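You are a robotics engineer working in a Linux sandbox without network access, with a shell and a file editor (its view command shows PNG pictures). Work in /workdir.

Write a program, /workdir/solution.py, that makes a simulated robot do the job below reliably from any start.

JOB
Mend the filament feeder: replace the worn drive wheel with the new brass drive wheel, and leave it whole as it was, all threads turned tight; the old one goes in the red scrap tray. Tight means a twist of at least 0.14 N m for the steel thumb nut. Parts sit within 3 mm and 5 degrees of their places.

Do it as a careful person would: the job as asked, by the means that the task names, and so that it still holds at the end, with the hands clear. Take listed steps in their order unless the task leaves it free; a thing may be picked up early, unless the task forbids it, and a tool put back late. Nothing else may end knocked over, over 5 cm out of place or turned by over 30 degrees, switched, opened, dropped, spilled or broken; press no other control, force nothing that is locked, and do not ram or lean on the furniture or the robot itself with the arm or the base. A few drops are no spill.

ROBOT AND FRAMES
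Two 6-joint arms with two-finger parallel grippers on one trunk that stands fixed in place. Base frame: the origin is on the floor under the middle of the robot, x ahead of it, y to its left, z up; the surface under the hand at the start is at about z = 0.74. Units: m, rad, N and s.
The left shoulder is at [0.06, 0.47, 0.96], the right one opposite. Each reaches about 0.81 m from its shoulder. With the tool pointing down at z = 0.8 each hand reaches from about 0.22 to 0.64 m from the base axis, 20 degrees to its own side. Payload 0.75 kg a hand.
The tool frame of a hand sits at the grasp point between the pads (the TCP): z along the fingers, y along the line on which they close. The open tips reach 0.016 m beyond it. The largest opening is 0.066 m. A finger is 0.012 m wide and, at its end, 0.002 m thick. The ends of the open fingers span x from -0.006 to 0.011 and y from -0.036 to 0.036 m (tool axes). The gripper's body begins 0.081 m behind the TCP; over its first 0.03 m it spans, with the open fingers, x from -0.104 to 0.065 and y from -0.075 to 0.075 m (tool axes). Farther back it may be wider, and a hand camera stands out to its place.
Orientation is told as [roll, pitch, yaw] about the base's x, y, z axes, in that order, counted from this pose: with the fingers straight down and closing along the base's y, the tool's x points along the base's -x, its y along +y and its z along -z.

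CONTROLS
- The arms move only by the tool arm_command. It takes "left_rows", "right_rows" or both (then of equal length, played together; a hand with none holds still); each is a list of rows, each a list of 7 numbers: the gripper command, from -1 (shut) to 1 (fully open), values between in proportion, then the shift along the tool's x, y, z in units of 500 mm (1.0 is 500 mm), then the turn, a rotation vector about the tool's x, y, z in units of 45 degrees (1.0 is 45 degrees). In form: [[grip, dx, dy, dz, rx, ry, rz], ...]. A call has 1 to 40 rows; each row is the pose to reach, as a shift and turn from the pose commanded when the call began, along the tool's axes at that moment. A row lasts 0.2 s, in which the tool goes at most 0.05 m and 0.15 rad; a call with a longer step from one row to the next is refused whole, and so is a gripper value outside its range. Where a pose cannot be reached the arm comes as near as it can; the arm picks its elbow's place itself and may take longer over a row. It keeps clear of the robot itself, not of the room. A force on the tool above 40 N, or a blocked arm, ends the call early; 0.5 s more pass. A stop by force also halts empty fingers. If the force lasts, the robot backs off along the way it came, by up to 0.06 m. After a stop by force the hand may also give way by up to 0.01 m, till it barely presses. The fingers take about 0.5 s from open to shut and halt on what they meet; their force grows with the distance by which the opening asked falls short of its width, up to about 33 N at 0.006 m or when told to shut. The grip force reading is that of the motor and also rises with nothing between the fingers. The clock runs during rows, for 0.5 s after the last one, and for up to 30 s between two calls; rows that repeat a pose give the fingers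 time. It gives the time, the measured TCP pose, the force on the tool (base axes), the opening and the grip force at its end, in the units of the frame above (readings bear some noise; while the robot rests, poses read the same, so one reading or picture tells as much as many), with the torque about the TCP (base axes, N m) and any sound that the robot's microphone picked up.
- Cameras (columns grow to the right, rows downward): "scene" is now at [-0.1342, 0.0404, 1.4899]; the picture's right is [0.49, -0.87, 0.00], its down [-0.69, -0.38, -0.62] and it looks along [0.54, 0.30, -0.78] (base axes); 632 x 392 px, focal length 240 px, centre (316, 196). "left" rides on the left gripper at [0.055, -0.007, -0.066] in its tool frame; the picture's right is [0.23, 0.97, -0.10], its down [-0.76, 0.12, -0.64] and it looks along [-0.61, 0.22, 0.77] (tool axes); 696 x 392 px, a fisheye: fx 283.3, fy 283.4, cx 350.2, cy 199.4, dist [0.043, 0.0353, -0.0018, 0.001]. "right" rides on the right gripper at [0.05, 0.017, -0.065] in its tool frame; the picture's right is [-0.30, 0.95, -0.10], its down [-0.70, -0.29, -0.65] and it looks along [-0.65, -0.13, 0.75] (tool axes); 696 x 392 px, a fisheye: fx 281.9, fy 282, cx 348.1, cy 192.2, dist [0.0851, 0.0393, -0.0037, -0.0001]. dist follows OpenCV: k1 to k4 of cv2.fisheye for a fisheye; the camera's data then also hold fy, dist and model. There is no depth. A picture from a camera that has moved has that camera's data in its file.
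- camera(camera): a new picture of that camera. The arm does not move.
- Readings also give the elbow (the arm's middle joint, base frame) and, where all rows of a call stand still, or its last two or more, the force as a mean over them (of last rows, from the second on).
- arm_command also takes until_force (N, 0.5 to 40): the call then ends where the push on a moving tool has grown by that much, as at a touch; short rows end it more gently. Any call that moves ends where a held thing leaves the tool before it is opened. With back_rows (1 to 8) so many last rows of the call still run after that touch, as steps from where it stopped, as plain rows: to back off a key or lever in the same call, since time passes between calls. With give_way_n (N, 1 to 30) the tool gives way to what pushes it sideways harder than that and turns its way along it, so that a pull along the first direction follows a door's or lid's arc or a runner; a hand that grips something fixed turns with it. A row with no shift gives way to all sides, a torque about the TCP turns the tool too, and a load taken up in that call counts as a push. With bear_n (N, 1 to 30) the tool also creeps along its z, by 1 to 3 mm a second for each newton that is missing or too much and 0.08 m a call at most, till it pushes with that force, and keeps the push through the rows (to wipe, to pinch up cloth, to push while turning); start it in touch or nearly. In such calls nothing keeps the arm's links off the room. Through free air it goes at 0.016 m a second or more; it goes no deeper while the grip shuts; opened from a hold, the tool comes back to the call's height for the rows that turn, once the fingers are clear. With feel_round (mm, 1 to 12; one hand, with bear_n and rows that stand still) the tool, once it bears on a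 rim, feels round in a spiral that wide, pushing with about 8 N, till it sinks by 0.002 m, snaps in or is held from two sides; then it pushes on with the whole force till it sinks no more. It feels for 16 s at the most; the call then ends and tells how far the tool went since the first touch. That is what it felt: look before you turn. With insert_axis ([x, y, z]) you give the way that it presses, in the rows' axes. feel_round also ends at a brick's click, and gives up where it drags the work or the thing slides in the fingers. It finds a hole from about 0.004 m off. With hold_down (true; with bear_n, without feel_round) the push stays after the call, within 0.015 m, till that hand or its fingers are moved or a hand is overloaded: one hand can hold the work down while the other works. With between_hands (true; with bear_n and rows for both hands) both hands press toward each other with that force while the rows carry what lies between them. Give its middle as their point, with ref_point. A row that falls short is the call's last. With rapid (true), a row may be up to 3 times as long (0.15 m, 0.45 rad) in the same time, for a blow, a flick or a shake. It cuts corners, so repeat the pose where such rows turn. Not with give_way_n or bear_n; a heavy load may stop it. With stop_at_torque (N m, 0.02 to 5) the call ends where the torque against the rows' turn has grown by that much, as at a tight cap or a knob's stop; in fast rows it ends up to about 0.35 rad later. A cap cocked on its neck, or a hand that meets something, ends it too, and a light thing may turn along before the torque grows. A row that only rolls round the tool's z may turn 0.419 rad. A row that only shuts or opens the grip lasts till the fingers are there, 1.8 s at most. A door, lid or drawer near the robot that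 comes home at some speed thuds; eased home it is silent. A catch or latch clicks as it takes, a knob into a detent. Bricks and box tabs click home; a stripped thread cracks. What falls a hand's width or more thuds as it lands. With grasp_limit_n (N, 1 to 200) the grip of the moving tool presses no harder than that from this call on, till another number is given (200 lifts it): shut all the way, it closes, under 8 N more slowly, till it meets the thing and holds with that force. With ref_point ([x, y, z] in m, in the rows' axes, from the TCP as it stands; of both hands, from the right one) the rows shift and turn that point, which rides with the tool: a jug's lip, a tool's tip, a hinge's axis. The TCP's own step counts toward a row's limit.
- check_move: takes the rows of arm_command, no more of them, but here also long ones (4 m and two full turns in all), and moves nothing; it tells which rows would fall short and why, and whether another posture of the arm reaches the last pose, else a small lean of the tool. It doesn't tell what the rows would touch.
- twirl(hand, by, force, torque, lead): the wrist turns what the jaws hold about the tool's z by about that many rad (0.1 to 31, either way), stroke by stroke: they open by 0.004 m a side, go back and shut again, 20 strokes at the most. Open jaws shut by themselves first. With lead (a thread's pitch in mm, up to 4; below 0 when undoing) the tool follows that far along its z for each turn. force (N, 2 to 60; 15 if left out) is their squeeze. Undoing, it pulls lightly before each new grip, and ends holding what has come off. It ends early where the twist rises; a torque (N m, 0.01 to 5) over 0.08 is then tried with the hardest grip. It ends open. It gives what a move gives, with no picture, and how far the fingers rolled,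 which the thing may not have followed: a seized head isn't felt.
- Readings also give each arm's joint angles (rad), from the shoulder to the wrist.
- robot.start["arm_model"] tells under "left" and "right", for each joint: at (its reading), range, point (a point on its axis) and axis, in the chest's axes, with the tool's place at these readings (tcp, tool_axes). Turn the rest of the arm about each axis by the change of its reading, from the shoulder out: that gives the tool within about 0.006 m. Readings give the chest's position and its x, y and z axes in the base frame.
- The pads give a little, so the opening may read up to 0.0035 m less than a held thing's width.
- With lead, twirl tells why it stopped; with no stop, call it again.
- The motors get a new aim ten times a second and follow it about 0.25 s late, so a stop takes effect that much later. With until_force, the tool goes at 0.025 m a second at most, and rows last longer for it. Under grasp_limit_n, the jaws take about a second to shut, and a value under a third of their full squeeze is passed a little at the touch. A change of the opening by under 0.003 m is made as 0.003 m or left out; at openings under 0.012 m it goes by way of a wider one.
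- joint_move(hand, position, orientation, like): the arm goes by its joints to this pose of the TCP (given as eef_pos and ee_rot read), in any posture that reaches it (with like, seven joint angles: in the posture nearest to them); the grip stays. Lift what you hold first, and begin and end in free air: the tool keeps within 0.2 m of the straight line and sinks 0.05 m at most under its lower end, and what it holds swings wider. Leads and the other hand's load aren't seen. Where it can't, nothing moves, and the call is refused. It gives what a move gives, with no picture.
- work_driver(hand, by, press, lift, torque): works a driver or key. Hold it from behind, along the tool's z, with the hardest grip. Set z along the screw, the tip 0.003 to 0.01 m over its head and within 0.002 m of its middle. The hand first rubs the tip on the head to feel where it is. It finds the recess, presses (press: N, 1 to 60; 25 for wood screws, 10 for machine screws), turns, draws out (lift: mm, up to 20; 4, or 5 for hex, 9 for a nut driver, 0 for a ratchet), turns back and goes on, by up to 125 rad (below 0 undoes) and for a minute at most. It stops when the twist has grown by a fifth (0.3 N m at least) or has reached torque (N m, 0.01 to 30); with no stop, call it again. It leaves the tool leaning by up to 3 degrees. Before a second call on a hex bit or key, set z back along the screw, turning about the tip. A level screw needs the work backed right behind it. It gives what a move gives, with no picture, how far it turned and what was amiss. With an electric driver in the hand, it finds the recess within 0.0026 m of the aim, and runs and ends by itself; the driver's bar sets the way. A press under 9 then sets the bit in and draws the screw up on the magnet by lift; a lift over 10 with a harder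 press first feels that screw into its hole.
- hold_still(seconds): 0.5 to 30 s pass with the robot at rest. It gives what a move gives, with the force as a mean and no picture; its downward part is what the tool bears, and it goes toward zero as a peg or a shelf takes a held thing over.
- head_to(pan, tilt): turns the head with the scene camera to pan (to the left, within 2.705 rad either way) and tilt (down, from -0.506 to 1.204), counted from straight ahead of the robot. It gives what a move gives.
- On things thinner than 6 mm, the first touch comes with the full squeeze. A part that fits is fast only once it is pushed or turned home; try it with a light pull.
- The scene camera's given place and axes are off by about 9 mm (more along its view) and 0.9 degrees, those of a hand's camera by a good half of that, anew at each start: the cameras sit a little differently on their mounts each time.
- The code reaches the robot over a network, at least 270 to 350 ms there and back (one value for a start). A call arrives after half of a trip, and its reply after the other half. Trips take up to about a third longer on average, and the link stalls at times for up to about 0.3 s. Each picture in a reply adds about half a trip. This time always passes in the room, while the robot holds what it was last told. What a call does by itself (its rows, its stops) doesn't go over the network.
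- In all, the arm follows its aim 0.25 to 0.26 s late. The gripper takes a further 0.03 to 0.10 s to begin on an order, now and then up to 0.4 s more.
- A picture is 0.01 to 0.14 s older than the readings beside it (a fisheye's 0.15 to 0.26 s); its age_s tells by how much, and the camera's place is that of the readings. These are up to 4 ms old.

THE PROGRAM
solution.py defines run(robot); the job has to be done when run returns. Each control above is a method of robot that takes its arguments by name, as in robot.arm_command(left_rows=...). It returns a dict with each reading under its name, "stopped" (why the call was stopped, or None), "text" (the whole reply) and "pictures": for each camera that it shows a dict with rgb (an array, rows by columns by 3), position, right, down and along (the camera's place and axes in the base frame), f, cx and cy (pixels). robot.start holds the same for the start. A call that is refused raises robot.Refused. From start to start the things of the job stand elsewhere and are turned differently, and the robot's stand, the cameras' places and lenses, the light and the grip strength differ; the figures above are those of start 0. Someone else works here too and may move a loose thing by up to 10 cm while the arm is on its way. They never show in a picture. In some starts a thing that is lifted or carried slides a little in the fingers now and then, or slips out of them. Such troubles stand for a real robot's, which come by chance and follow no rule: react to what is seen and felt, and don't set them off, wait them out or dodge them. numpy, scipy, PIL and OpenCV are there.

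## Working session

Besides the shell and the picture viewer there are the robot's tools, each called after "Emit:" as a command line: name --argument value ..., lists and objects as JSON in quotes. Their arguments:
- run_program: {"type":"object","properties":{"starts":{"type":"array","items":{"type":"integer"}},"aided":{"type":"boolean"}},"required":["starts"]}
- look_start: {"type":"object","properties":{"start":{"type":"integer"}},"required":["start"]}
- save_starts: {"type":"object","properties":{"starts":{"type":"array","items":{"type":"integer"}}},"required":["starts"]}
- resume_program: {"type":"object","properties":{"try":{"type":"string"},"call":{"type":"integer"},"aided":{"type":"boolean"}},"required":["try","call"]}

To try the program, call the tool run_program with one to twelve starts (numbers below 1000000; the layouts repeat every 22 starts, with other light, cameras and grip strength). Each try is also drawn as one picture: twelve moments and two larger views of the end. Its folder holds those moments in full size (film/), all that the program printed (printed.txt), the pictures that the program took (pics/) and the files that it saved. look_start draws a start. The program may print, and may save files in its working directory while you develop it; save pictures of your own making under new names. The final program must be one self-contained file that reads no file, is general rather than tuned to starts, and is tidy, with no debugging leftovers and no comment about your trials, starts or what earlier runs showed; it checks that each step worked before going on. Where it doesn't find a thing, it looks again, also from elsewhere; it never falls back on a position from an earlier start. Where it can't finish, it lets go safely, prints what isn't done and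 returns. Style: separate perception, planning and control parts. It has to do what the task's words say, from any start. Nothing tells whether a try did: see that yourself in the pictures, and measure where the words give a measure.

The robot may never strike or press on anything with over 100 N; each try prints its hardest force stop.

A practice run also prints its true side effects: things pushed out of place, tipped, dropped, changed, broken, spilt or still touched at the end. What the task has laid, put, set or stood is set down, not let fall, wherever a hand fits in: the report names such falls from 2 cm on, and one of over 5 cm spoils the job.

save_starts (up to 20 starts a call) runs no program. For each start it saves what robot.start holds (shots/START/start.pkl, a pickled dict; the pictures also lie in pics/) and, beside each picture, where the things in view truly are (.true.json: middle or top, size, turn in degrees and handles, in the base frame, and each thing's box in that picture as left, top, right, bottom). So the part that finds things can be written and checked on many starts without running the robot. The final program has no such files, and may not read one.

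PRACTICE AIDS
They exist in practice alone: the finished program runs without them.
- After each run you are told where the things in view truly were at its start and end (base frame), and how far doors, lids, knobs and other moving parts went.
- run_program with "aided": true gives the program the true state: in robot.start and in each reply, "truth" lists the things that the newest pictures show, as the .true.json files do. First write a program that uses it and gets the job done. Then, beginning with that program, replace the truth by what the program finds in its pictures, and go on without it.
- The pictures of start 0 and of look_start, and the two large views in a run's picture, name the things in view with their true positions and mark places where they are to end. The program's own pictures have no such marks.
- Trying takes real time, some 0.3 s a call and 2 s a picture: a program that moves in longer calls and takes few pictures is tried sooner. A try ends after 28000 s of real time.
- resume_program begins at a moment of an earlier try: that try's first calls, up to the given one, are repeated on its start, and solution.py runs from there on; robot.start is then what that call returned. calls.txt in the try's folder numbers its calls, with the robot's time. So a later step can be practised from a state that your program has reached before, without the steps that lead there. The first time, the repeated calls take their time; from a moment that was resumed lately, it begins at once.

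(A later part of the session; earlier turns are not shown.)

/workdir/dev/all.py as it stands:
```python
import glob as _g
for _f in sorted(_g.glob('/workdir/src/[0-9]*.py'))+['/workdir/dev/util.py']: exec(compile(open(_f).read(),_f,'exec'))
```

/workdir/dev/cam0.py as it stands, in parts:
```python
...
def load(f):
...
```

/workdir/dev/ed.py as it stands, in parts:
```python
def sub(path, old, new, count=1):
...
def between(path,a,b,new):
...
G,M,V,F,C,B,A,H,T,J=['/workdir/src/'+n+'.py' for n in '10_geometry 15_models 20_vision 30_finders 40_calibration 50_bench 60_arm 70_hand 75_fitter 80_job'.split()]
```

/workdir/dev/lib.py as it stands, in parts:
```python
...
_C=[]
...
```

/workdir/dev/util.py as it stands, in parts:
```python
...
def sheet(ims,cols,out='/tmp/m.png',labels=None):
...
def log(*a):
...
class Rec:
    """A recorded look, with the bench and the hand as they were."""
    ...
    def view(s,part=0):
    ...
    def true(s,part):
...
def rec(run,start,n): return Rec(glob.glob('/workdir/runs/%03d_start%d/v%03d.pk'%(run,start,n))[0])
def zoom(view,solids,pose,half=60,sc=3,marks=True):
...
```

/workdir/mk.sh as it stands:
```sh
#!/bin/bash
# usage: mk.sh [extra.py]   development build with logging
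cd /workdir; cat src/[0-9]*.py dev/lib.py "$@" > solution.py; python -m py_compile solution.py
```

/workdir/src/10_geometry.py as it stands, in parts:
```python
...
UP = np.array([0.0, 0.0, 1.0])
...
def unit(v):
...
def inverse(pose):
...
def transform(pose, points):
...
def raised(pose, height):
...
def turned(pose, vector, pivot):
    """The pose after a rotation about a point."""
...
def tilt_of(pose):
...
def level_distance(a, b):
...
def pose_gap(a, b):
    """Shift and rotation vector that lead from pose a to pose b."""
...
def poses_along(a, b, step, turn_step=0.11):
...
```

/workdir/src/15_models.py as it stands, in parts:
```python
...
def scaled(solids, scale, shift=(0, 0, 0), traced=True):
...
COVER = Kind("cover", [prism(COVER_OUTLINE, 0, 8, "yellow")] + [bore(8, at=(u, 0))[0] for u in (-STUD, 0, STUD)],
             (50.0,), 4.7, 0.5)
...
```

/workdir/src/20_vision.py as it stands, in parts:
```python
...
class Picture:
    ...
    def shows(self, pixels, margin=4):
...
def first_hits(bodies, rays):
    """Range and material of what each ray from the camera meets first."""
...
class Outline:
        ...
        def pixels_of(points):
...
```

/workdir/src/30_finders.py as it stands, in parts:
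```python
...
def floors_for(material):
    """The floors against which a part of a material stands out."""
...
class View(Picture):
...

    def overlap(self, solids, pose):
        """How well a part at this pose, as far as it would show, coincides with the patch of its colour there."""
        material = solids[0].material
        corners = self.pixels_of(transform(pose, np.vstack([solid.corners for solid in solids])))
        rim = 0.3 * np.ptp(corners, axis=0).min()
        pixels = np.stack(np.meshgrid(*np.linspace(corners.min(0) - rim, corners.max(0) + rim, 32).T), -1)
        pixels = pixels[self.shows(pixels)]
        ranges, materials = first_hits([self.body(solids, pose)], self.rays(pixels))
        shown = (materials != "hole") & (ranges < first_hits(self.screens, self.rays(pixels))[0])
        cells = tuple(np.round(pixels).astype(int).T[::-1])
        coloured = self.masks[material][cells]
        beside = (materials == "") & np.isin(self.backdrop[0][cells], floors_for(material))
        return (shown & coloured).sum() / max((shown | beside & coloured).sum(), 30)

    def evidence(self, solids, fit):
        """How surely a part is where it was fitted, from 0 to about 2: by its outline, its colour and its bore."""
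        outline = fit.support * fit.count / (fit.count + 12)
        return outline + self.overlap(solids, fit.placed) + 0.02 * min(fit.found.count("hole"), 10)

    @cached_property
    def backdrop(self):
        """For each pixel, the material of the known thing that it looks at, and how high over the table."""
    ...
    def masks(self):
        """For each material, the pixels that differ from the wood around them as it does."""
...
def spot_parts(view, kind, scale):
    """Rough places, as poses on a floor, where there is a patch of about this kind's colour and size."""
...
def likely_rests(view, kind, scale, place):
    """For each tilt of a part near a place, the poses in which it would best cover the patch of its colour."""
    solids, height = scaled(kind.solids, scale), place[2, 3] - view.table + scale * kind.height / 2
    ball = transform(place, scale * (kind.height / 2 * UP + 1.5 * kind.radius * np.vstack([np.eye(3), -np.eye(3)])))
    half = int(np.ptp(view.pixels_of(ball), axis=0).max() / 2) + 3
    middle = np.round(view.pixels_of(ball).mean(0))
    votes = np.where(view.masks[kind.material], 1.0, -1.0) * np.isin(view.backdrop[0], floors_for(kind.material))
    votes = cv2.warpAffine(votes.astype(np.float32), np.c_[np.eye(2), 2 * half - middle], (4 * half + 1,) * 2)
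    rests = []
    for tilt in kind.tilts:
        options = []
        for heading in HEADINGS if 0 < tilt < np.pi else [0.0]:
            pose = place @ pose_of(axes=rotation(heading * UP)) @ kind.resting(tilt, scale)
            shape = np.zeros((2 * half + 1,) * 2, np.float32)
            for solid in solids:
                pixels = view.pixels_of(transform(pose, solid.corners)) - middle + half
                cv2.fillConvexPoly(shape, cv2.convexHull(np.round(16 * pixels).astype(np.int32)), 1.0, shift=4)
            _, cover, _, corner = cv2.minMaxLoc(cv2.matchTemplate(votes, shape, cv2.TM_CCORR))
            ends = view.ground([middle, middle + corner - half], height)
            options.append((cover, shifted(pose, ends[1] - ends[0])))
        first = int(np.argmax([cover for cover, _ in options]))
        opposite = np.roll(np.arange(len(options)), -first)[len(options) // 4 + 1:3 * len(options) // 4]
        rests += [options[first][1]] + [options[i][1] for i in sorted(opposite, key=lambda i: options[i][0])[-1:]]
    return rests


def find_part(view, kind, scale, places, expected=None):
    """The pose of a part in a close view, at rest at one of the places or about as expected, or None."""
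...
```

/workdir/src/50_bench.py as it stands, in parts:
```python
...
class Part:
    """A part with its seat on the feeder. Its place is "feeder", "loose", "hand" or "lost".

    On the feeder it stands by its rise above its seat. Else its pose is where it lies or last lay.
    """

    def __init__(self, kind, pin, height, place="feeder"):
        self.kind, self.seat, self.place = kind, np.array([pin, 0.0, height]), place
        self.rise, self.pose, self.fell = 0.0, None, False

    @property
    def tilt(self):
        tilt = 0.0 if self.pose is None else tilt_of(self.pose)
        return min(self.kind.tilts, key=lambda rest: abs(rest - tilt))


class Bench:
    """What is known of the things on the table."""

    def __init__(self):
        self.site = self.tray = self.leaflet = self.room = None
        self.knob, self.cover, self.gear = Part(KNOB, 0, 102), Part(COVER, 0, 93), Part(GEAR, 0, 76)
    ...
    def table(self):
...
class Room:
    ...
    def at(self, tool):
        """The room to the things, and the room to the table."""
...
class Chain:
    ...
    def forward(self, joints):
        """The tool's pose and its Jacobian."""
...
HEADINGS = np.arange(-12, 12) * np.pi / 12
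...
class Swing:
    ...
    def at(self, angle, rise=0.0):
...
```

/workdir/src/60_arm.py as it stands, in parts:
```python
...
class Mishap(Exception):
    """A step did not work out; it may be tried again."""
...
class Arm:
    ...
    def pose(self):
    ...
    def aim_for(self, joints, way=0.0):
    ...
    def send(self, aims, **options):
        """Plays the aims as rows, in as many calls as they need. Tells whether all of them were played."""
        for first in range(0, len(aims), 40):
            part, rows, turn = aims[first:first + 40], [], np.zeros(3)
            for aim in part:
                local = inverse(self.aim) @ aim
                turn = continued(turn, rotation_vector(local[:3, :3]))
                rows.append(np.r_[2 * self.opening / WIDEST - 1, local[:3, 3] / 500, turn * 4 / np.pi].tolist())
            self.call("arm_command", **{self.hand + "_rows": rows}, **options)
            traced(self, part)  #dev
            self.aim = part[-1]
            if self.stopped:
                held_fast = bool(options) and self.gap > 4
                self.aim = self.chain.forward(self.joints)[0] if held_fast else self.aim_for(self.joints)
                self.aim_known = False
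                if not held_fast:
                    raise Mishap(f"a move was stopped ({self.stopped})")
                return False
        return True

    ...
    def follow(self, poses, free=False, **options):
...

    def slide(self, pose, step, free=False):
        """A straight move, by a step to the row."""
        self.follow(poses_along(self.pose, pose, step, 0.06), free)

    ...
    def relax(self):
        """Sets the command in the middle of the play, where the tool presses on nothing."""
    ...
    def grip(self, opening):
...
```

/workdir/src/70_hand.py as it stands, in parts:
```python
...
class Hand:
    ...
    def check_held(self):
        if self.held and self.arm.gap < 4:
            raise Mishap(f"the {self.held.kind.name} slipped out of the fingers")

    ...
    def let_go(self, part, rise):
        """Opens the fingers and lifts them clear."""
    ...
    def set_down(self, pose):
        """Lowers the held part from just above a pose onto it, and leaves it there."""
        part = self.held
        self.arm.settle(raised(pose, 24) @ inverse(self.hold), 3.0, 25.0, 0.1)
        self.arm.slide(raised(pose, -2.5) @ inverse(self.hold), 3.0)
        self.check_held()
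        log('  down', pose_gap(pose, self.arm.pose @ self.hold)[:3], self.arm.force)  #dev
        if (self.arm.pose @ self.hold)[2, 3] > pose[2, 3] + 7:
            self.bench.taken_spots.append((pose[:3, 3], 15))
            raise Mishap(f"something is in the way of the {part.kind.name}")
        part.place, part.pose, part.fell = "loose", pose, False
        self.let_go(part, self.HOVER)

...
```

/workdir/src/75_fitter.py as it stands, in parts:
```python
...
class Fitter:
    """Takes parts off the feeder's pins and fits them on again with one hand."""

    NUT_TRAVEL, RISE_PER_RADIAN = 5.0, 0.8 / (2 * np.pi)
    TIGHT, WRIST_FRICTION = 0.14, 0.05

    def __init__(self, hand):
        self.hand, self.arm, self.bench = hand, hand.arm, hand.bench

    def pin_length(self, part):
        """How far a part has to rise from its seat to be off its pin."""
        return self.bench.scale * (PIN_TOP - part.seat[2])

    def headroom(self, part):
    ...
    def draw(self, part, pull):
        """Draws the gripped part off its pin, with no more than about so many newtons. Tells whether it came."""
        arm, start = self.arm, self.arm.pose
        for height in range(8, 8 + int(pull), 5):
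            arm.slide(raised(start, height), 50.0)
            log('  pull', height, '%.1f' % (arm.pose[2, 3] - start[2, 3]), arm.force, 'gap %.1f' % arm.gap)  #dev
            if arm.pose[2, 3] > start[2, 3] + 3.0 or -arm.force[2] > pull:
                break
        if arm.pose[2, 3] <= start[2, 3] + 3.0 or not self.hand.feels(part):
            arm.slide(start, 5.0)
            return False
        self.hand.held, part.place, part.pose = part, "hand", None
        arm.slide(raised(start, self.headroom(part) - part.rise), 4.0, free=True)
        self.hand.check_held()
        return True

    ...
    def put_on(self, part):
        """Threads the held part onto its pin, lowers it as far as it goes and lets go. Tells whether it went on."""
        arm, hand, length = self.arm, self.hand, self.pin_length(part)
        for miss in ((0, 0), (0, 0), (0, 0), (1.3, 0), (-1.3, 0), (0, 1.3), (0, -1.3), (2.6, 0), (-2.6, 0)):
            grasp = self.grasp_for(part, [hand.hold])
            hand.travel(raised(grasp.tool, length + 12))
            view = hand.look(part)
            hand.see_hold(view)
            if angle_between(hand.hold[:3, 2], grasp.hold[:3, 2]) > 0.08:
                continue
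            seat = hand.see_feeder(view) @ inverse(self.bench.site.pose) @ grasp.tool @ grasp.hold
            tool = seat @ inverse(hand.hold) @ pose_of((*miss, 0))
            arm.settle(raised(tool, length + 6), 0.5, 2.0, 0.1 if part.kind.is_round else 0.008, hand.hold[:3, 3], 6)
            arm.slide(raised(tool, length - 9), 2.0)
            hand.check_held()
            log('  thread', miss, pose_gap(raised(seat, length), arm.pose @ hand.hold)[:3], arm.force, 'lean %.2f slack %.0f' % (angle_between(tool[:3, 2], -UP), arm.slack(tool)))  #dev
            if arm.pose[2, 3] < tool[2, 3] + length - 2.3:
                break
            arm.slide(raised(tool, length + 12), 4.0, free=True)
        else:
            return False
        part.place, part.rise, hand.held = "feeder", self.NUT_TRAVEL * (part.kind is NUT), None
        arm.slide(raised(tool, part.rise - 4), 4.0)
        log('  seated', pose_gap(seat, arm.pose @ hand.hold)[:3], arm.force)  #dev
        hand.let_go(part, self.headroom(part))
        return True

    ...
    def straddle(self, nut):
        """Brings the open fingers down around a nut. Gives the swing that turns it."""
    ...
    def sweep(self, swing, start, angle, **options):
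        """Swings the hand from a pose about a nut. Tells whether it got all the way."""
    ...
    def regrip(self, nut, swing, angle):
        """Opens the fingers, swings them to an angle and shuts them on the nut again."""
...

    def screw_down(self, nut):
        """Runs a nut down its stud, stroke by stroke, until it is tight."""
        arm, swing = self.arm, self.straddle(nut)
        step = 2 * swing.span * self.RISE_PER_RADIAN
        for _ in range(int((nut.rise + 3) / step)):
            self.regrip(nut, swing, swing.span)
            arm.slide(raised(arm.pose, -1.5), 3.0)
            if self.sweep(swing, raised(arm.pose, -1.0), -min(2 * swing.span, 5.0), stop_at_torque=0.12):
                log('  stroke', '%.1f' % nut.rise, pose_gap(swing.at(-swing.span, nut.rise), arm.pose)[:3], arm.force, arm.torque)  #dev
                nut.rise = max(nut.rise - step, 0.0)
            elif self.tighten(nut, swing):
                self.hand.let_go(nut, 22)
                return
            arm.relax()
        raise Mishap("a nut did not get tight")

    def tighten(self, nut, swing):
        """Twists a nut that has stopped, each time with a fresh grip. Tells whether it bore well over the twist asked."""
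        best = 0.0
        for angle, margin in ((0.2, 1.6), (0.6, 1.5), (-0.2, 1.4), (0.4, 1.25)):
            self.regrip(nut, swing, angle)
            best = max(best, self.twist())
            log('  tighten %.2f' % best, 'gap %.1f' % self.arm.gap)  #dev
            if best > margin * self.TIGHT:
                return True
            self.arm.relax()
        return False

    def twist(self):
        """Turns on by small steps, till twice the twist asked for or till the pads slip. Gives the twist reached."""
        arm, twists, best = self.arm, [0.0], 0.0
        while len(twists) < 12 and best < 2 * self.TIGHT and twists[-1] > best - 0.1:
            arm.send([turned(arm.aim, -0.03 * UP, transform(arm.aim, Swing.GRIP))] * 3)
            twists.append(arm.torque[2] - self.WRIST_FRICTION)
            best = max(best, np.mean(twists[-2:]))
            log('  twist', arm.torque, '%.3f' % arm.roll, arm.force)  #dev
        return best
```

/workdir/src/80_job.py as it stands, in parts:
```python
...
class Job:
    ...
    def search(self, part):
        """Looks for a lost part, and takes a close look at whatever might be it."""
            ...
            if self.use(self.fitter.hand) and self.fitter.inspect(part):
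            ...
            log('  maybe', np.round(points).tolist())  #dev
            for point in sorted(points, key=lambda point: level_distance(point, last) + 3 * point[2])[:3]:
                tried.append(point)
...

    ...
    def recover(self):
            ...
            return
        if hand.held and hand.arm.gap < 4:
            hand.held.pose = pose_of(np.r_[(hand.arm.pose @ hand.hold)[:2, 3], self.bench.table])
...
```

View /tmp/m.png

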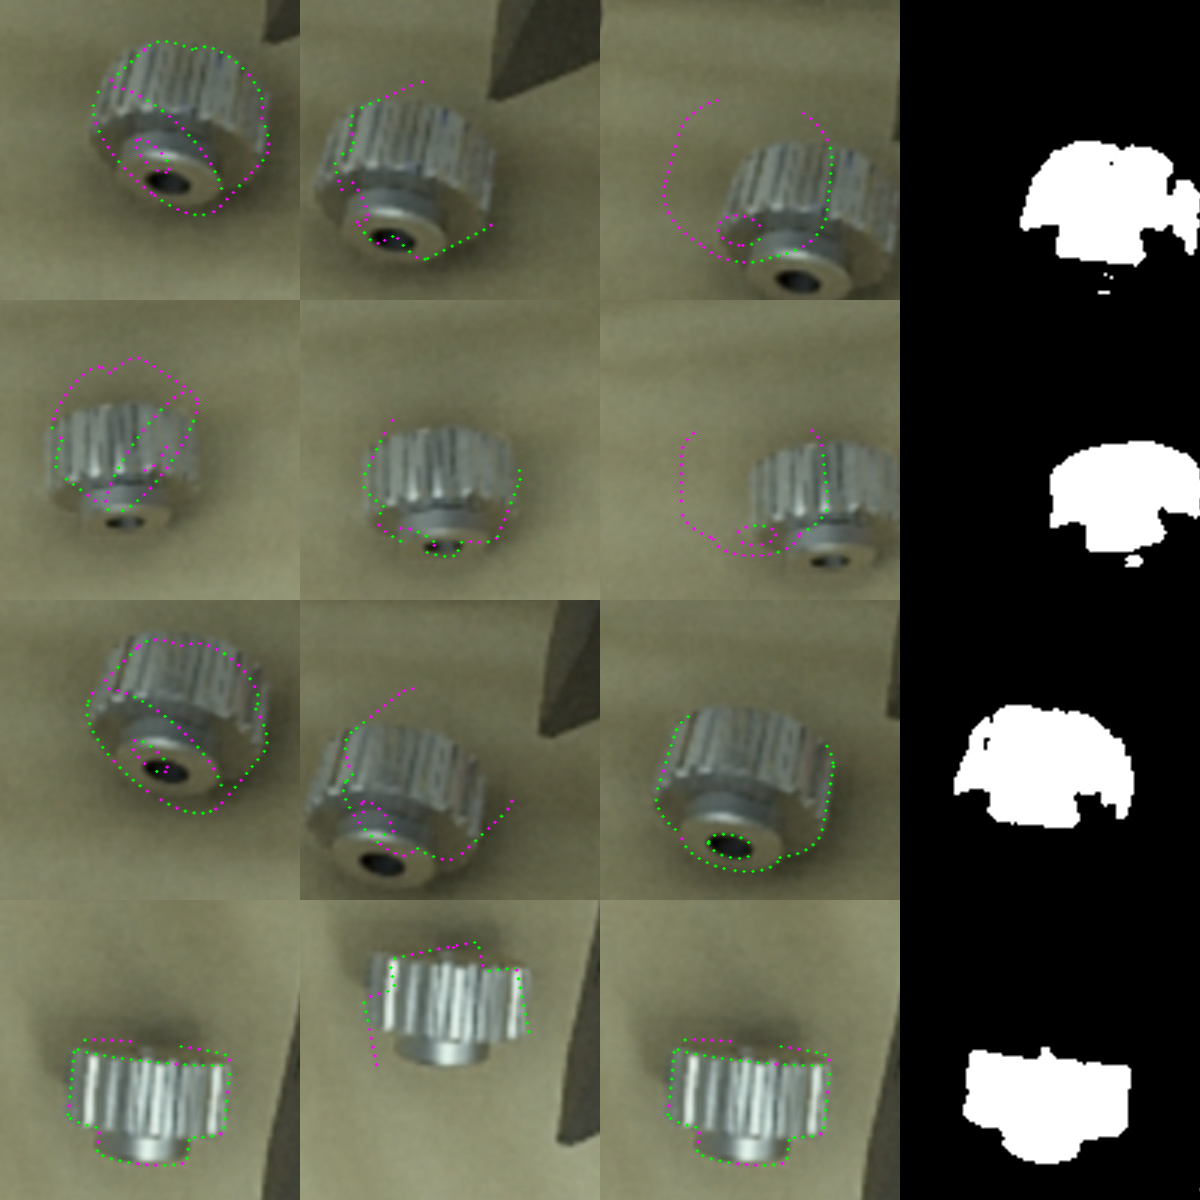

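```bash
cd /workdir && cat dev/tf.sh dev/ed.py; cat dev/tfind.py 2>/dev/null | cut -c1-240; grep -n "^def \|^[A-Z_]* *=" src/10_geometry.py
```

```text
cd /workdir; python dev/tfind.py 'runs/026_start0/v*.pk' /tmp/f0.pk & python dev/tfind.py 'runs/026_start[248]/v*.pk' /tmp/f1.pk; wait
def sub(path, old, new, count=1):
    s=open(path).read()
    assert old in s, (path, old[:60])
    open(path,'w').write(s.replace(old,new,count))
def between(path,a,b,new):
    s=open(path).read(); i=s.index(a); j=s.index(b,i) if b else len(s)
    open(path,'w').write(s[:i]+new+s[j:])
G,M,V,F,C,B,A,H,T,J=['/workdir/src/'+n+'.py' for n in '10_geometry 15_models 20_vision 30_finders 40_calibration 50_bench 60_arm 70_hand 75_fitter 80_job'.split()]
# every kind in every close view of the drop runs: list the candidates
exec(open('dev/all.py').read())
VERBOSE=False
out=[]; _C=[]
def cand(kind,guess=None,fit=None,col=None,exp=None):
    if fit is not None: _C.append((fit.support*fit.count/(fit.count+12),fit.count,col,round(np.degrees(tilt_of(guess))),fit.placed,guess))
for f in sorted(glob.glob(sys.argv[1])):
    d=pickle.load(open(f,'rb'))
    if d['side']=='scene' or d['held'] is not None or d['without'] is None or d['parts'][d['without']][0]=='feeder': continue
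    r=Rec(f)
    if r.tool[2,3]>r.bench.table+135: continue
    if any(o['f'][:-7]==f[:-7] and o['kind']==r.part.kind.name and distance(o['tool'],r.tool)<6 for o in out): continue
    v=r.view(); k=r.bench.scale
    for pl in spot_parts(v,r.part.kind,k):
        if np.linalg.norm(pl[:3,3]-v.pose[:3,3])>230: continue
        _C.clear(); find_part(v,r.part.kind,k,[pl])
        out.append(dict(f=f,kind=r.part.kind.name,tool=r.tool,place=pl,c=sorted(_C,key=lambda c:-c[0]-c[2])))
pickle.dump(out,open(sys.argv[2],'wb')); print(len(out))
9:UP = np.array([0.0, 0.0, 1.0])
10:TOOL_DOWN = np.diag([-1.0, 1.0, -1.0])
17:def unit(v):
22:def rotation(vector):
26:def rotation_vector(matrix):
30:def pose_of(position=(0, 0, 0), axes=None):
38:def inverse(pose):
42:def transform(pose, points):
46:def shifted(pose, shift):
50:def raised(pose, height):
54:def turned(pose, vector, pivot):
60:def angle_between(a, b):
64:def tilt_of(pose):
68:def turn_between(a, b):
73:def wrapped(angle, period=2 * np.pi):
77:def heading_of(vector):
81:def direction(heading):
85:def level_distance(a, b):
89:def pose_between(a, b, share):
94:def pose_gap(a, b):
99:def distance(a, b):
104:def poses_along(a, b, step, turn_step=0.11):
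151:def prism(polygon, bottom, top, material, traced=True):
157:def box(x, y, z, material, traced=True):
161:def cylinder(radius, z, material, at=(0, 0), traced=True):
```

```bash
cd /workdir && for d in runs/029_start*; do echo -n "${d##*_}: "; awk '/straddle/{p=$3} /  twist/{gsub(/[\[\]]/," "); s=s" "$4} /tighten/{printf "\n   p%s %s ->%s", p, $2, s; s=""}' $d/log.txt; echo; done | cut -c1-120
```

```text
start0: 
   p0.00 0.30 -> 0.16 0.17 0.23 0.25 0.31 0.32 0.38
   p0.00 0.19 -> 0.26 0.22 0.24 0.23 0.16 0.04
   p0.00 0.26 -> 0.2 0.19 0.18 0.13 0.19 0.22 0.28 0.31 0.29 0.32 0.27
start1: 
   p0.00 0.29 -> 0.26 0.29 0.35 0.28 0.27 0.34 0.34
   p0.15 0.08 -> 0.14 0.12 0.13 0.1 0.1 0.06 0.03
start12: 
   p0.00 0.28 -> 0.19 0.17 0.15 0.14 0.12 0.11 0.21 0.23 0.28 0.3 0.35
start13: 
   p0.00 0.21 -> 0.21 0.23 0.21 0.27 0.25 0.18 0.09
   p0.00 0.22 -> 0.27 0.26 0.22 0.23 0.21 0.19 0.13
   p0.00 0.16 -> 0.21 0.21 0.21 0.19 0.18 0.11 0.13 0.02
   p0.00 0.24 -> 0.34 0.29 0.28 0.24 0.29 0.22 0.23 0.
start17: 
   p0.00 0.10 -> 0.19 0.11 0.09 0.05
   p0.00 0.11 -> 0.17 0.14 0.15 0.11 0.09 0.1 0.03
   p0.00 0.24 -> 0.11 0.1 0.14 0.12 0.23 0.28 0.27 0.3 0.27 0.25 0.22
start2: 
   p0.00 0.27 -> 0.19 0.24 0.26 0.23 0.3 0.29 0.3 0.32 0.32 0.32 0.32
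   p0.15 0.28 -> 0.22 0.2 0.23 0.22 0.27 0.26 0.29 0.29 0.32 0.33 0.31
start4: 
   p0.00 0.22 -> 0.11 0.1 0.05 0.08 0.04 0.12 0.16 0.14 0.25 0.25 0.29
   p0.00 0.23 -> 0.29 0.19 0.18 0.16 0.16 0.19 0.16 0.21 0.26 0.23 0.32
start5: 
start6: 
   p0.00 0.26 -> 0.2 0.24 0.3 0.3 0.29 0.32 0.28 0.26 0.24 0.22 0.25
start7: 
   p0.00 0.24 -> 0.19 0.19 0.18 0.17 0.17 0.23 0.24 0.29 0.28 0.28 0.21
   p0.38 0.29 -> 0.33 0.34
start8: 
   p0.00 0.19 -> 0.23 0.25 0.15 0.15 0.12
   p0.00 0.19 -> 0. 0.02 0.07 0.12 0.12 0.21 0.16 0.14 0.12 0.15 0.07
   p0.00 0.18 -> 0.2 0.26 0.14 0.17 0.16 0.11
   p0.00 0.22 -> 0.17 0.16 0.13 0.12 0.15 0.19 0.18 0.26 0.25 0.27 0.27
   p0.00 0.20 -> 0.13 0.14 0.16 0.08 0.19 0.2 0.18 0.21 0.25 0.25 0.25
   p0.00 0.27 -> 0.12 0.19 0.23 0.26 0.28 0.33 0.31 0.3 0.28 0.27 0.25
start9: 
```

```bash
cd /workdir && cat > /tmp/e.py <<'E'
exec(open('dev/ed.py').read())
sub(A,'''                held_fast = bool(options) and self.gap > 4
                self.aim = self.chain.forward(self.joints)[0] if held_fast else self.aim_for(self.joints)
                self.aim_known = False
                if not held_fast:
''','''                self.aim, self.aim_known = self.aim_for(self.joints), False
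                if "stop_at_torque" not in options or self.is_shut:
''')
sub(A,'''    @property
    def roll(self):''','''    @property
    def is_shut(self):
        """Whether the fingers are too close together to have any of the parts between them."""
        return self.gap < 8

    @property
    def roll(self):''')
sub(A,'''    def slide(self, pose, step, free=False):
        """A straight move, by a step to the row."""
        self.follow(poses_along(self.pose, pose, step, 0.06), free)''','''    def slide(self, pose, step, free=False, **options):
        """A straight move, by a step to the row."""
        self.follow(poses_along(self.pose, pose, step, 0.06), free, **options)''')
sub(H,"if self.held and self.arm.gap < 4:","if self.held and self.arm.is_shut:")
sub(J,"if hand.held and hand.arm.gap < 4:","if hand.held and hand.arm.is_shut:")
sub(T,'''        self.hand.held, part.place, part.pose = part, "hand", None
        arm.slide(raised(start, self.headroom(part) - part.rise), 4.0, free=True)
        self.hand.check_held()
''','''        tip = raised(start, self.pin_length(part) - part.rise - 5)
        if tip[2, 3] > arm.pose[2, 3] + 3:
            arm.slide(tip, 4.0, until_force=self.JAM)
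        self.hand.held, part.place, part.pose = part, "hand", None
        self.hand.check_held()
        arm.slide(raised(start, self.headroom(part) - part.rise), 4.0, free=True)
        self.hand.check_held()
''')
sub(T,"    TIGHT, WRIST_FRICTION = 0.14, 0.05\n","    TIGHT, WRIST_FRICTION, JAM = 0.14, 0.05, 25.0\n")
sub(T,"arm.slide(raised(tool, part.rise - 4), 4.0)","arm.slide(raised(tool, part.rise - 4), 4.0, until_force=self.JAM)")
between(T,"    def screw_down(self, nut):","    def twist(self):",'''    def screw_down(self, nut):
        for _ in range(4):
            self.run_down(nut)
            if self.tighten(nut):
                return
        raise Mishap("a nut did not get tight")

    def run_down(self, nut):
        """Runs a nut down its stud, stroke by stroke, until it stops."""
        arm, swing = self.arm, self.straddle(nut)
        step = 2 * swing.span * self.RISE_PER_RADIAN
        for _ in range(int((nut.rise + 3) / step)):
            self.regrip(nut, swing, swing.span)
            arm.slide(raised(arm.pose, -1.5), 3.0)
            if not self.sweep(swing, raised(arm.pose, -1.0), -min(2 * swing.span, 5.0), stop_at_torque=0.12):
                break
            log('  stroke', '%.1f' % nut.rise, pose_gap(swing.at(-swing.span, nut.rise), arm.pose)[:3], arm.force, arm.torque)  #dev
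            nut.rise = max(nut.rise - step, 0.0)
            arm.relax()
        self.hand.let_go(nut, 22)

    def tighten(self, nut):
        """Twists a nut that is down, each time with a fresh grip. Tells whether it bore well over the twist asked."""
        swing, best = self.straddle(nut), 0.0
        for angle, margin in ((0.2, 1.6), (0.6, 1.5), (-0.2, 1.4), (0.4, 1.25)):
            self.regrip(nut, swing, angle)
            best = max(best, self.twist())
            log('  tighten %.2f' % best, 'gap %.1f' % self.arm.gap)  #dev
            if best > margin * self.TIGHT or nut.rise > 2.5:
                break
            self.arm.relax()
        self.hand.let_go(nut, 22)
        return best > margin * self.TIGHT

''')
sub(B,'''        return min(self.kind.tilts, key=lambda rest: abs(rest - tilt))
''','''        return min(self.kind.tilts, key=lambda rest: abs(rest - tilt))

    def leave(self, pose, scale):
        """Notes that it was set down in a pose, from which it tips to its nearest rest."""
        self.place, self.pose, self.fell = "loose", pose, False
        foot = min(transform(pose, scale * self.kind.corners), key=lambda corner: corner[2])
        self.pose = turned(pose, (self.tilt - tilt_of(pose)) * unit(np.cross(UP, pose[:3, 2])), foot)
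''')
sub(H,'''        part.place, part.pose, part.fell = "loose", pose, False
''','''        part.leave(pose, self.bench.scale)
''')
sub(F,"for heading in HEADINGS if 0 < tilt < np.pi else [0.0]:","for heading in HEADINGS[::2] if 0 < tilt < np.pi else [0.0]:")
between(F,"        first = int(np.argmax([cover","    return rests",'''        rests += [pose for cover, pose in options if cover >= 0.8 * max(cover for cover, _ in options)]
''')
E
python /tmp/e.py; sed -n 15,21p src/10_geometry.py
cat > dev/tfind2.py <<'E'
# close views with truth: result of find_part against the truth
exec(open('dev/all.py').read())
import time
VERBOSE=False; _C=[]
def cand(kind,guess=None,fit=None,col=None,exp=None):
    if fit is not None: _C.append(col)
n=0;T=0
for g in sys.argv[1:]:
  for f in sorted(glob.glob(g)):
    d=pickle.load(open(f,'rb'))
    if d['side']=='scene' or d['held'] is not None or d['without'] is None or d['parts'][d['without']][0]=='feeder' or not d['truth']: continue
    r=Rec(f)
    if r.tool[2,3]>r.bench.table+135 or r.part.kind is COVER: continue
    v=r.view(); k=r.bench.scale
    for tp,tilt in r.true(r.part):
        if np.linalg.norm(tp-v.pose[:3,3])>200 or tp[2]>r.bench.table+60 or tilt<10: continue
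        pl=[p for p in spot_parts(v,r.part.kind,k) if level_distance(p[:3,3],tp)<25]
        _C.clear(); t=time.time(); p=find_part(v,r.part.kind,k,pl[:1]); T+=time.time()-t; n+=1
        print(f[5:],r.part.kind.name,tilt,len(_C),'%.2f'%max(_C+[0]),None if p is None else (round(np.degrees(tilt_of(p))),'%.1f'%level_distance(transform(p,k*r.part.kind.height/2*UP),tp)))
print(n,T/n)
E
python dev/tfind2.py 'runs/026_start*/v*.pk' > /tmp/a.txt & python dev/tfind2.py 'runs/02[89]_start*/v*.pk'; wait; cat /tmp/a.txt
```

```text
# ======================================================================================

def unit(v):
    v = np.asarray(v, float)
    return v / np.maximum(np.linalg.norm(v, axis=-1, keepdims=True), 1e-12)


029_start4/v075.pk thumb nut 180 25 1.82 (180, '1.2')
029_start4/v076.pk thumb nut 180 26 1.72 (180, '1.5')
029_start4/v078.pk thumb nut 90 17 1.52 (90, '1.6')
029_start4/v080.pk thumb nut 90 18 1.28 None
029_start4/v083.pk thumb nut 90 0 0.00 None
029_start4/v084.pk thumb nut 90 0 0.00 None
029_start4/v086.pk thumb nut 90 18 1.54 (90, '0.8')
029_start4/v088.pk thumb nut 90 17 1.39 (90, '0.4')
029_start6/v021.pk thumb nut 180 24 1.81 (180, '0.6')
029_start6/v050.pk thumb nut 180 26 1.83 (180, '0.5')
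029_start6/v052.pk thumb nut 90 19 1.56 (90, '2.5')
029_start6/v053.pk thumb nut 90 19 1.46 (90, '0.8')
029_start6/v055.pk thumb nut 90 20 1.88 (90, '0.5')
13 0.31857884847200835
026_start0/v027.pk thumb nut 90 0 0.00 None
026_start0/v035.pk brass drive wheel 90 4 1.59 (98, '3.7')
026_start0/v048.pk thumb nut 90 7 1.12 None
026_start0/v049.pk thumb nut 90 0 0.00 None
026_start0/v228.pk thumb nut 90 23 1.26 None
026_start0/v229.pk thumb nut 90 12 1.40 (90, '0.4')
026_start0/v231.pk thumb nut 90 7 1.28 None
026_start0/v231.pk thumb nut 90 16 1.07 None
026_start0/v234.pk thumb nut 90 0 0.00 None
026_start0/v235.pk thumb nut 90 0 0.00 None
026_start0/v236.pk thumb nut 90 8 0.95 None
026_start0/v238.pk thumb nut 90 0 0.00 None
026_start0/v239.pk thumb nut 90 0 0.00 None
026_start0/v240.pk thumb nut 90 15 1.35 (90, '0.6')
026_start0/v240.pk thumb nut 90 16 1.08 None
026_start0/v243.pk thumb nut 90 0 0.00 None
026_start0/v244.pk thumb nut 90 15 1.30 None
026_start0/v244.pk thumb nut 90 16 1.07 None
026_start0/v247.pk thumb nut 90 0 0.00 None
026_start0/v248.pk thumb nut 90 12 1.20 None
026_start0/v248.pk thumb nut 90 16 1.05 None
026_start0/v251.pk thumb nut 90 0 0.00 None
026_start0/v252.pk thumb nut 90 0 0.00 None
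026_start0/v253.pk thumb nut 90 3 0.81 None
026_start0/v254.pk thumb nut 90 0 0.00 None
026_start0/v254.pk thumb nut 90 17 1.29 None
026_start0/v257.pk white gear 145 15 1.98 (146, '3.2')
026_start0/v258.pk white gear 145 6 1.55 (146, '3.8')
026_start0/v266.pk thumb nut 90 0 0.00 None
026_start0/v266.pk thumb nut 90 17 1.13 None
026_start0/v282.pk thumb nut 90 13 1.19 None
026_start0/v282.pk thumb nut 90 0 0.00 None
026_start0/v284.pk thumb nut 90 0 0.00 None
026_start0/v284.pk thumb nut 90 16 1.08 None
026_start0/v285.pk thumb nut 90 20 1.39 (90, '2.3')
026_start0/v288.pk thumb nut 90 0 0.00 None
026_start0/v288.pk thumb nut 180 24 1.74 (180, '0.9')
026_start0/v289.pk thumb nut 180 20 1.65 (180, '1.4')
026_start0/v294.pk brass drive wheel 99 4 1.15 None
026_start0/v295.pk brass drive wheel 99 4 1.98 (99, '2.9')
026_start0/v296.pk brass drive wheel 99 5 1.24 None
026_start0/v297.pk brass drive wheel 90 6 1.42 (99, '2.0')
026_start2/v039.pk red hand wheel 180 10 1.79 (180, '1.3')
026_start2/v077.pk brass drive wheel 99 7 1.79 (99, '1.5')
026_start2/v084.pk red hand wheel 90 12 1.55 (90, '1.2')
45 0.14186318185594346
```

```bash
cd /workdir && sed -n 108,150p src/10_geometry.py; cat > /tmp/t.py <<'E'
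exec(open('dev/all.py').read())
ims=[];_C=[]
def cand(kind,guess=None,fit=None,col=None,exp=None):
    if fit is not None: _C.append((col,fit))
for run,st,n in [(26,0,n) for n in (48,228,231,236,244,248,254,282)]+[(29,4,80),(29,4,88)]:
    r=rec(run,st,n); v=r.view(); k=r.part.kind; sc=r.bench.scale; S=scaled(k.solids,sc)
    for tp,tilt in r.true(r.part):
        pl=[p for p in spot_parts(v,k,sc) if level_distance(p[:3,3],tp)<25]
        if not pl or tilt<10 or np.linalg.norm(tp-v.pose[:3,3])>200: continue
        _C.clear(); find_part(v,k,sc,pl[:1]); e,f=max(_C,key=lambda c:c[0])
        print(n,'e %.2f sup %.2f n %d ov %.2f holes %d'%(e,f.support,f.count,v.overlap(S,f.placed),f.found.count('hole')),transform(f.placed,7*UP),f.placed[:3,2],'true',tp)
        ims.append(zoom(v,S,f.placed,36,3))
        rgb=v.rgb; v.masks; v.rgb=np.dstack([v.masks['steel']*255.]*3).astype(np.float32); ims.append(zoom(v,S,f.placed,36,3,False)); v.rgb=rgb
        break
sheet(ims,6)
E
python /tmp/t.py
```

```text
class Solid:
    """A convex solid between two rings of corners, each counter-clockwise seen from +z."""

    def __init__(self, low, high, material, traced=True):
        n = len(low)
        self.material, self.traced = material, traced
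        self.corners = np.vstack([low, high]).astype(float)
        low, high = self.corners[:n], self.corners[n:]
        i = np.arange(n)
        j = (i + 1) % n
        sides = unit(np.cross(high[j] - low[i], high[i] - low[j]))
        caps = unit([-np.cross(low, low[j]).sum(0), np.cross(high, high[j]).sum(0)])
        self.normals = np.vstack([sides, caps])
        self.offsets = (self.normals @ self.corners.T).max(1)
        self.edges = np.vstack([np.c_[i, j], np.c_[i + n, j + n], np.c_[j, j + n]])
        self.faces = np.vstack([np.c_[i, np.full(n, n)], np.c_[i, np.full(n, n + 1)], np.c_[i, j]])
        self.middle = self.corners.mean(0)
        self.radius = np.linalg.norm(self.corners - self.middle, axis=1).max()

    def silhouette(self, eye):
        facing = self.normals @ eye > self.offsets
        return self.edges[facing[self.faces[:, 0]] != facing[self.faces[:, 1]]]

    def ranges(self, eye, rays):
        """How far each unit ray from the eye runs before it meets the solid (inf for a miss)."""
        out = np.full(len(rays), np.inf)
        to_middle = self.middle - eye
        near = to_middle @ to_middle - (rays @ to_middle) ** 2 < self.radius ** 2
        if near.any():
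            slope = rays[near] @ self.normals.T
            reach = (self.offsets - self.normals @ eye) / np.where(np.abs(slope) < 1e-9, 1e-9, slope)
            enter = np.where(slope < 0, reach, -np.inf).max(1)
            leave = np.where(slope >= 0, reach, np.inf).min(1)
            out[near] = np.where((enter < leave) & (leave > 0), enter, np.inf)
        return out

    def distances(self, points):
        """At least so far is each point from the solid; negative inside it."""
        return (points @ self.normals.T - self.offsets).max(1)


48 e 1.12 sup 0.78 n 14 ov 0.70 holes 0 [447.07 314.25 750.92] [-0.97 -0.22 -0.  ] true [447.13 313.57 750.6 ]
228 e 1.26 sup 0.62 n 20 ov 0.79 holes 4 [472.96 430.93 750.95] [0.59 0.81 0.  ] true [474.99 432.84 750.6 ]
231 e 1.28 sup 0.79 n 22 ov 0.78 holes 0 [446.41 312.82 750.93] [-1.   -0.06 -0.  ] true [447.13 313.57 750.6 ]
236 e 0.95 sup 0.48 n 32 ov 0.60 holes 0 [475.53 431.55 750.93] [-0.85  0.53  0.  ] true [474.99 432.84 750.6 ]
244 e 1.30 sup 0.72 n 29 ov 0.79 holes 0 [446.42 313.72 751.02] [-0.99 -0.15 -0.  ] true [447.13 313.57 750.6 ]
248 e 1.20 sup 0.63 n 24 ov 0.78 holes 0 [446.41 313.82 750.99] [-0.99 -0.13 -0.  ] true [447.13 313.57 750.6 ]
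254 e 1.29 sup 0.65 n 37 ov 0.80 holes 0 [474.35 432.8  750.98] [ 0.68 -0.74  0.  ] true [474.99 432.84 750.6 ]
282 e 1.19 sup 0.59 n 27 ov 0.78 holes 0 [446.67 315.47 750.93] [-1.   -0.06  0.  ] true [447.13 313.57 750.6 ]
80 e 1.28 sup 0.73 n 22 ov 0.76 holes 2 [396.22 143.2  744.15] [ 1.   -0.02 -0.  ] true [394.72 144.15 744.06]
88 e 1.39 sup 0.76 n 39 ov 0.80 holes 0 [383.85  97.14 744.16] [-0.5  -0.86 -0.  ] true [383.45  97.21 744.06]
```

View /tmp/m.png

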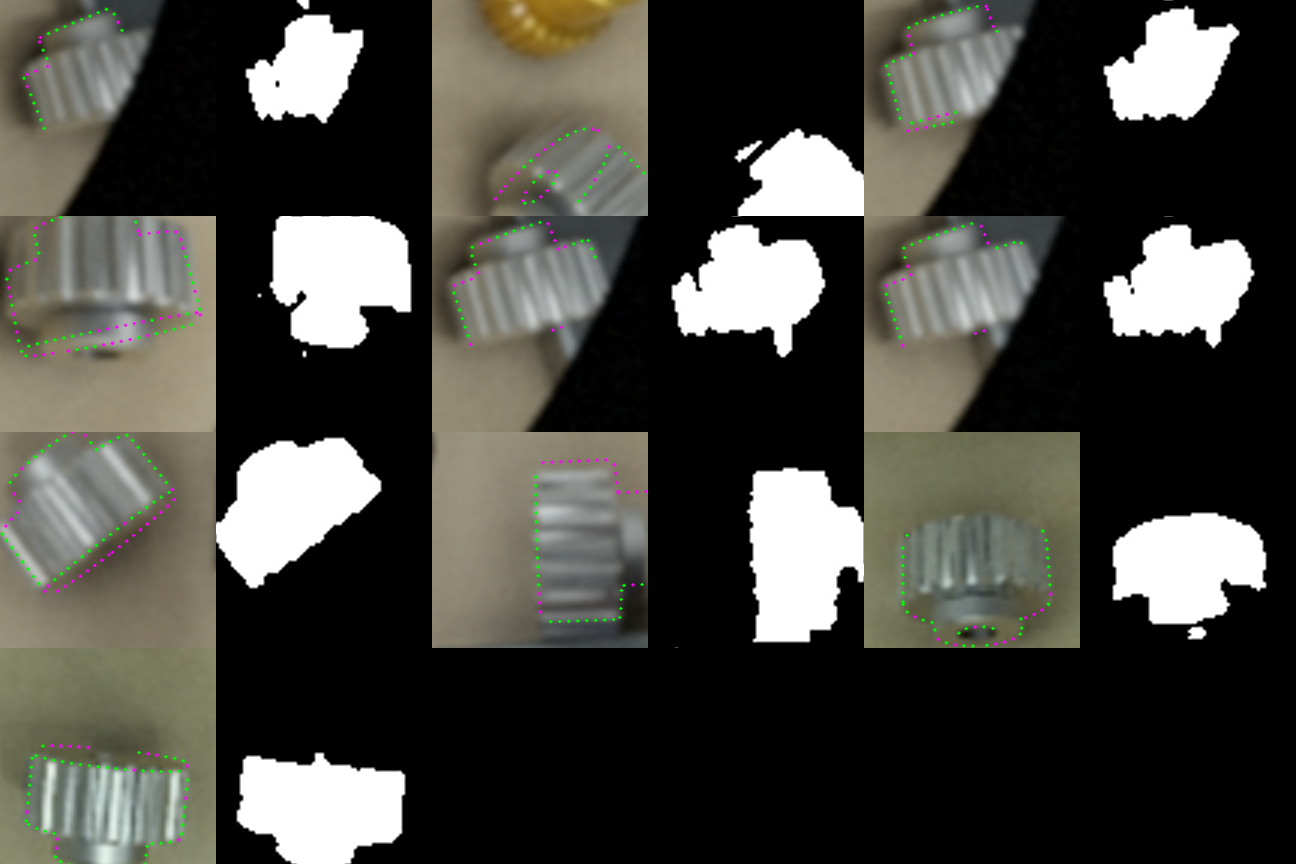

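```bash
cd /workdir && cat > /tmp/e.py <<'E'
exec(open('dev/ed.py').read())
between(F,"    def overlap(self, solids, pose):","    def evidence(",'''    def overlap(self, solids, pose):
        """How well a part at this pose, as far as it would show, coincides with the patch of its colour there.

        The ends of a steel part that lies on its side are left out, since they mirror the table.
        """
        material, body = solids[0].material, self.body(solids, pose)
        corners = np.vstack([solid.corners for solid in solids])
        outline = self.pixels_of(transform(pose, corners))
        rim = 0.3 * np.ptp(outline, axis=0).min()
        pixels = np.stack(np.meshgrid(*np.linspace(outline.min(0) - rim, outline.max(0) + rim, 32).T), -1)
        pixels = pixels[self.shows(pixels)]
        rays, cells = self.rays(pixels), tuple(np.round(pixels).astype(int).T[::-1])
        ranges, materials = first_hits([body], rays)
        shown, coloured = (materials != "hole") & (ranges < first_hits(self.screens, rays)[0]), self.masks[material][cells]
        if material == "steel" and abs(pose[2, 2]) < 0.3:
            heights = transform(inverse(body.pose), rays[shown] * ranges[shown, None])[:, 2:]
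            shown[shown] = (np.abs(heights - np.unique(corners[:, 2])) > 0.01).all(1)
        beside = (materials == "") & np.isin(self.backdrop[0][cells], floors_for(material))
        return (shown & coloured).sum() / max((shown | beside & coloured).sum(), 30)

''')
sub(J,"+ 3 * point[2])[:3]:","+ 3 * point[2])[:4]:")
E
python /tmp/e.py; python dev/tfind2.py 'runs/02[89]_start*/v*.pk' && ./mk.sh
```

```text
029_start4/v075.pk thumb nut 180 25 1.82 (180, '1.2')
029_start4/v076.pk thumb nut 180 26 1.72 (180, '1.5')
029_start4/v078.pk thumb nut 90 17 1.74 (90, '1.6')
029_start4/v080.pk thumb nut 90 18 1.41 (90, '1.9')
029_start4/v083.pk thumb nut 90 0 0.00 None
029_start4/v084.pk thumb nut 90 0 0.00 None
029_start4/v086.pk thumb nut 90 18 1.76 (90, '0.8')
029_start4/v088.pk thumb nut 90 17 1.46 (90, '0.4')
029_start6/v021.pk thumb nut 180 24 1.81 (180, '0.6')
029_start6/v050.pk thumb nut 180 26 1.83 (180, '0.5')
029_start6/v052.pk thumb nut 90 19 1.72 (90, '2.5')
029_start6/v053.pk thumb nut 90 19 1.64 (90, '0.8')
029_start6/v055.pk thumb nut 90 20 1.76 (90, '0.5')
13 0.3079222715817965
```

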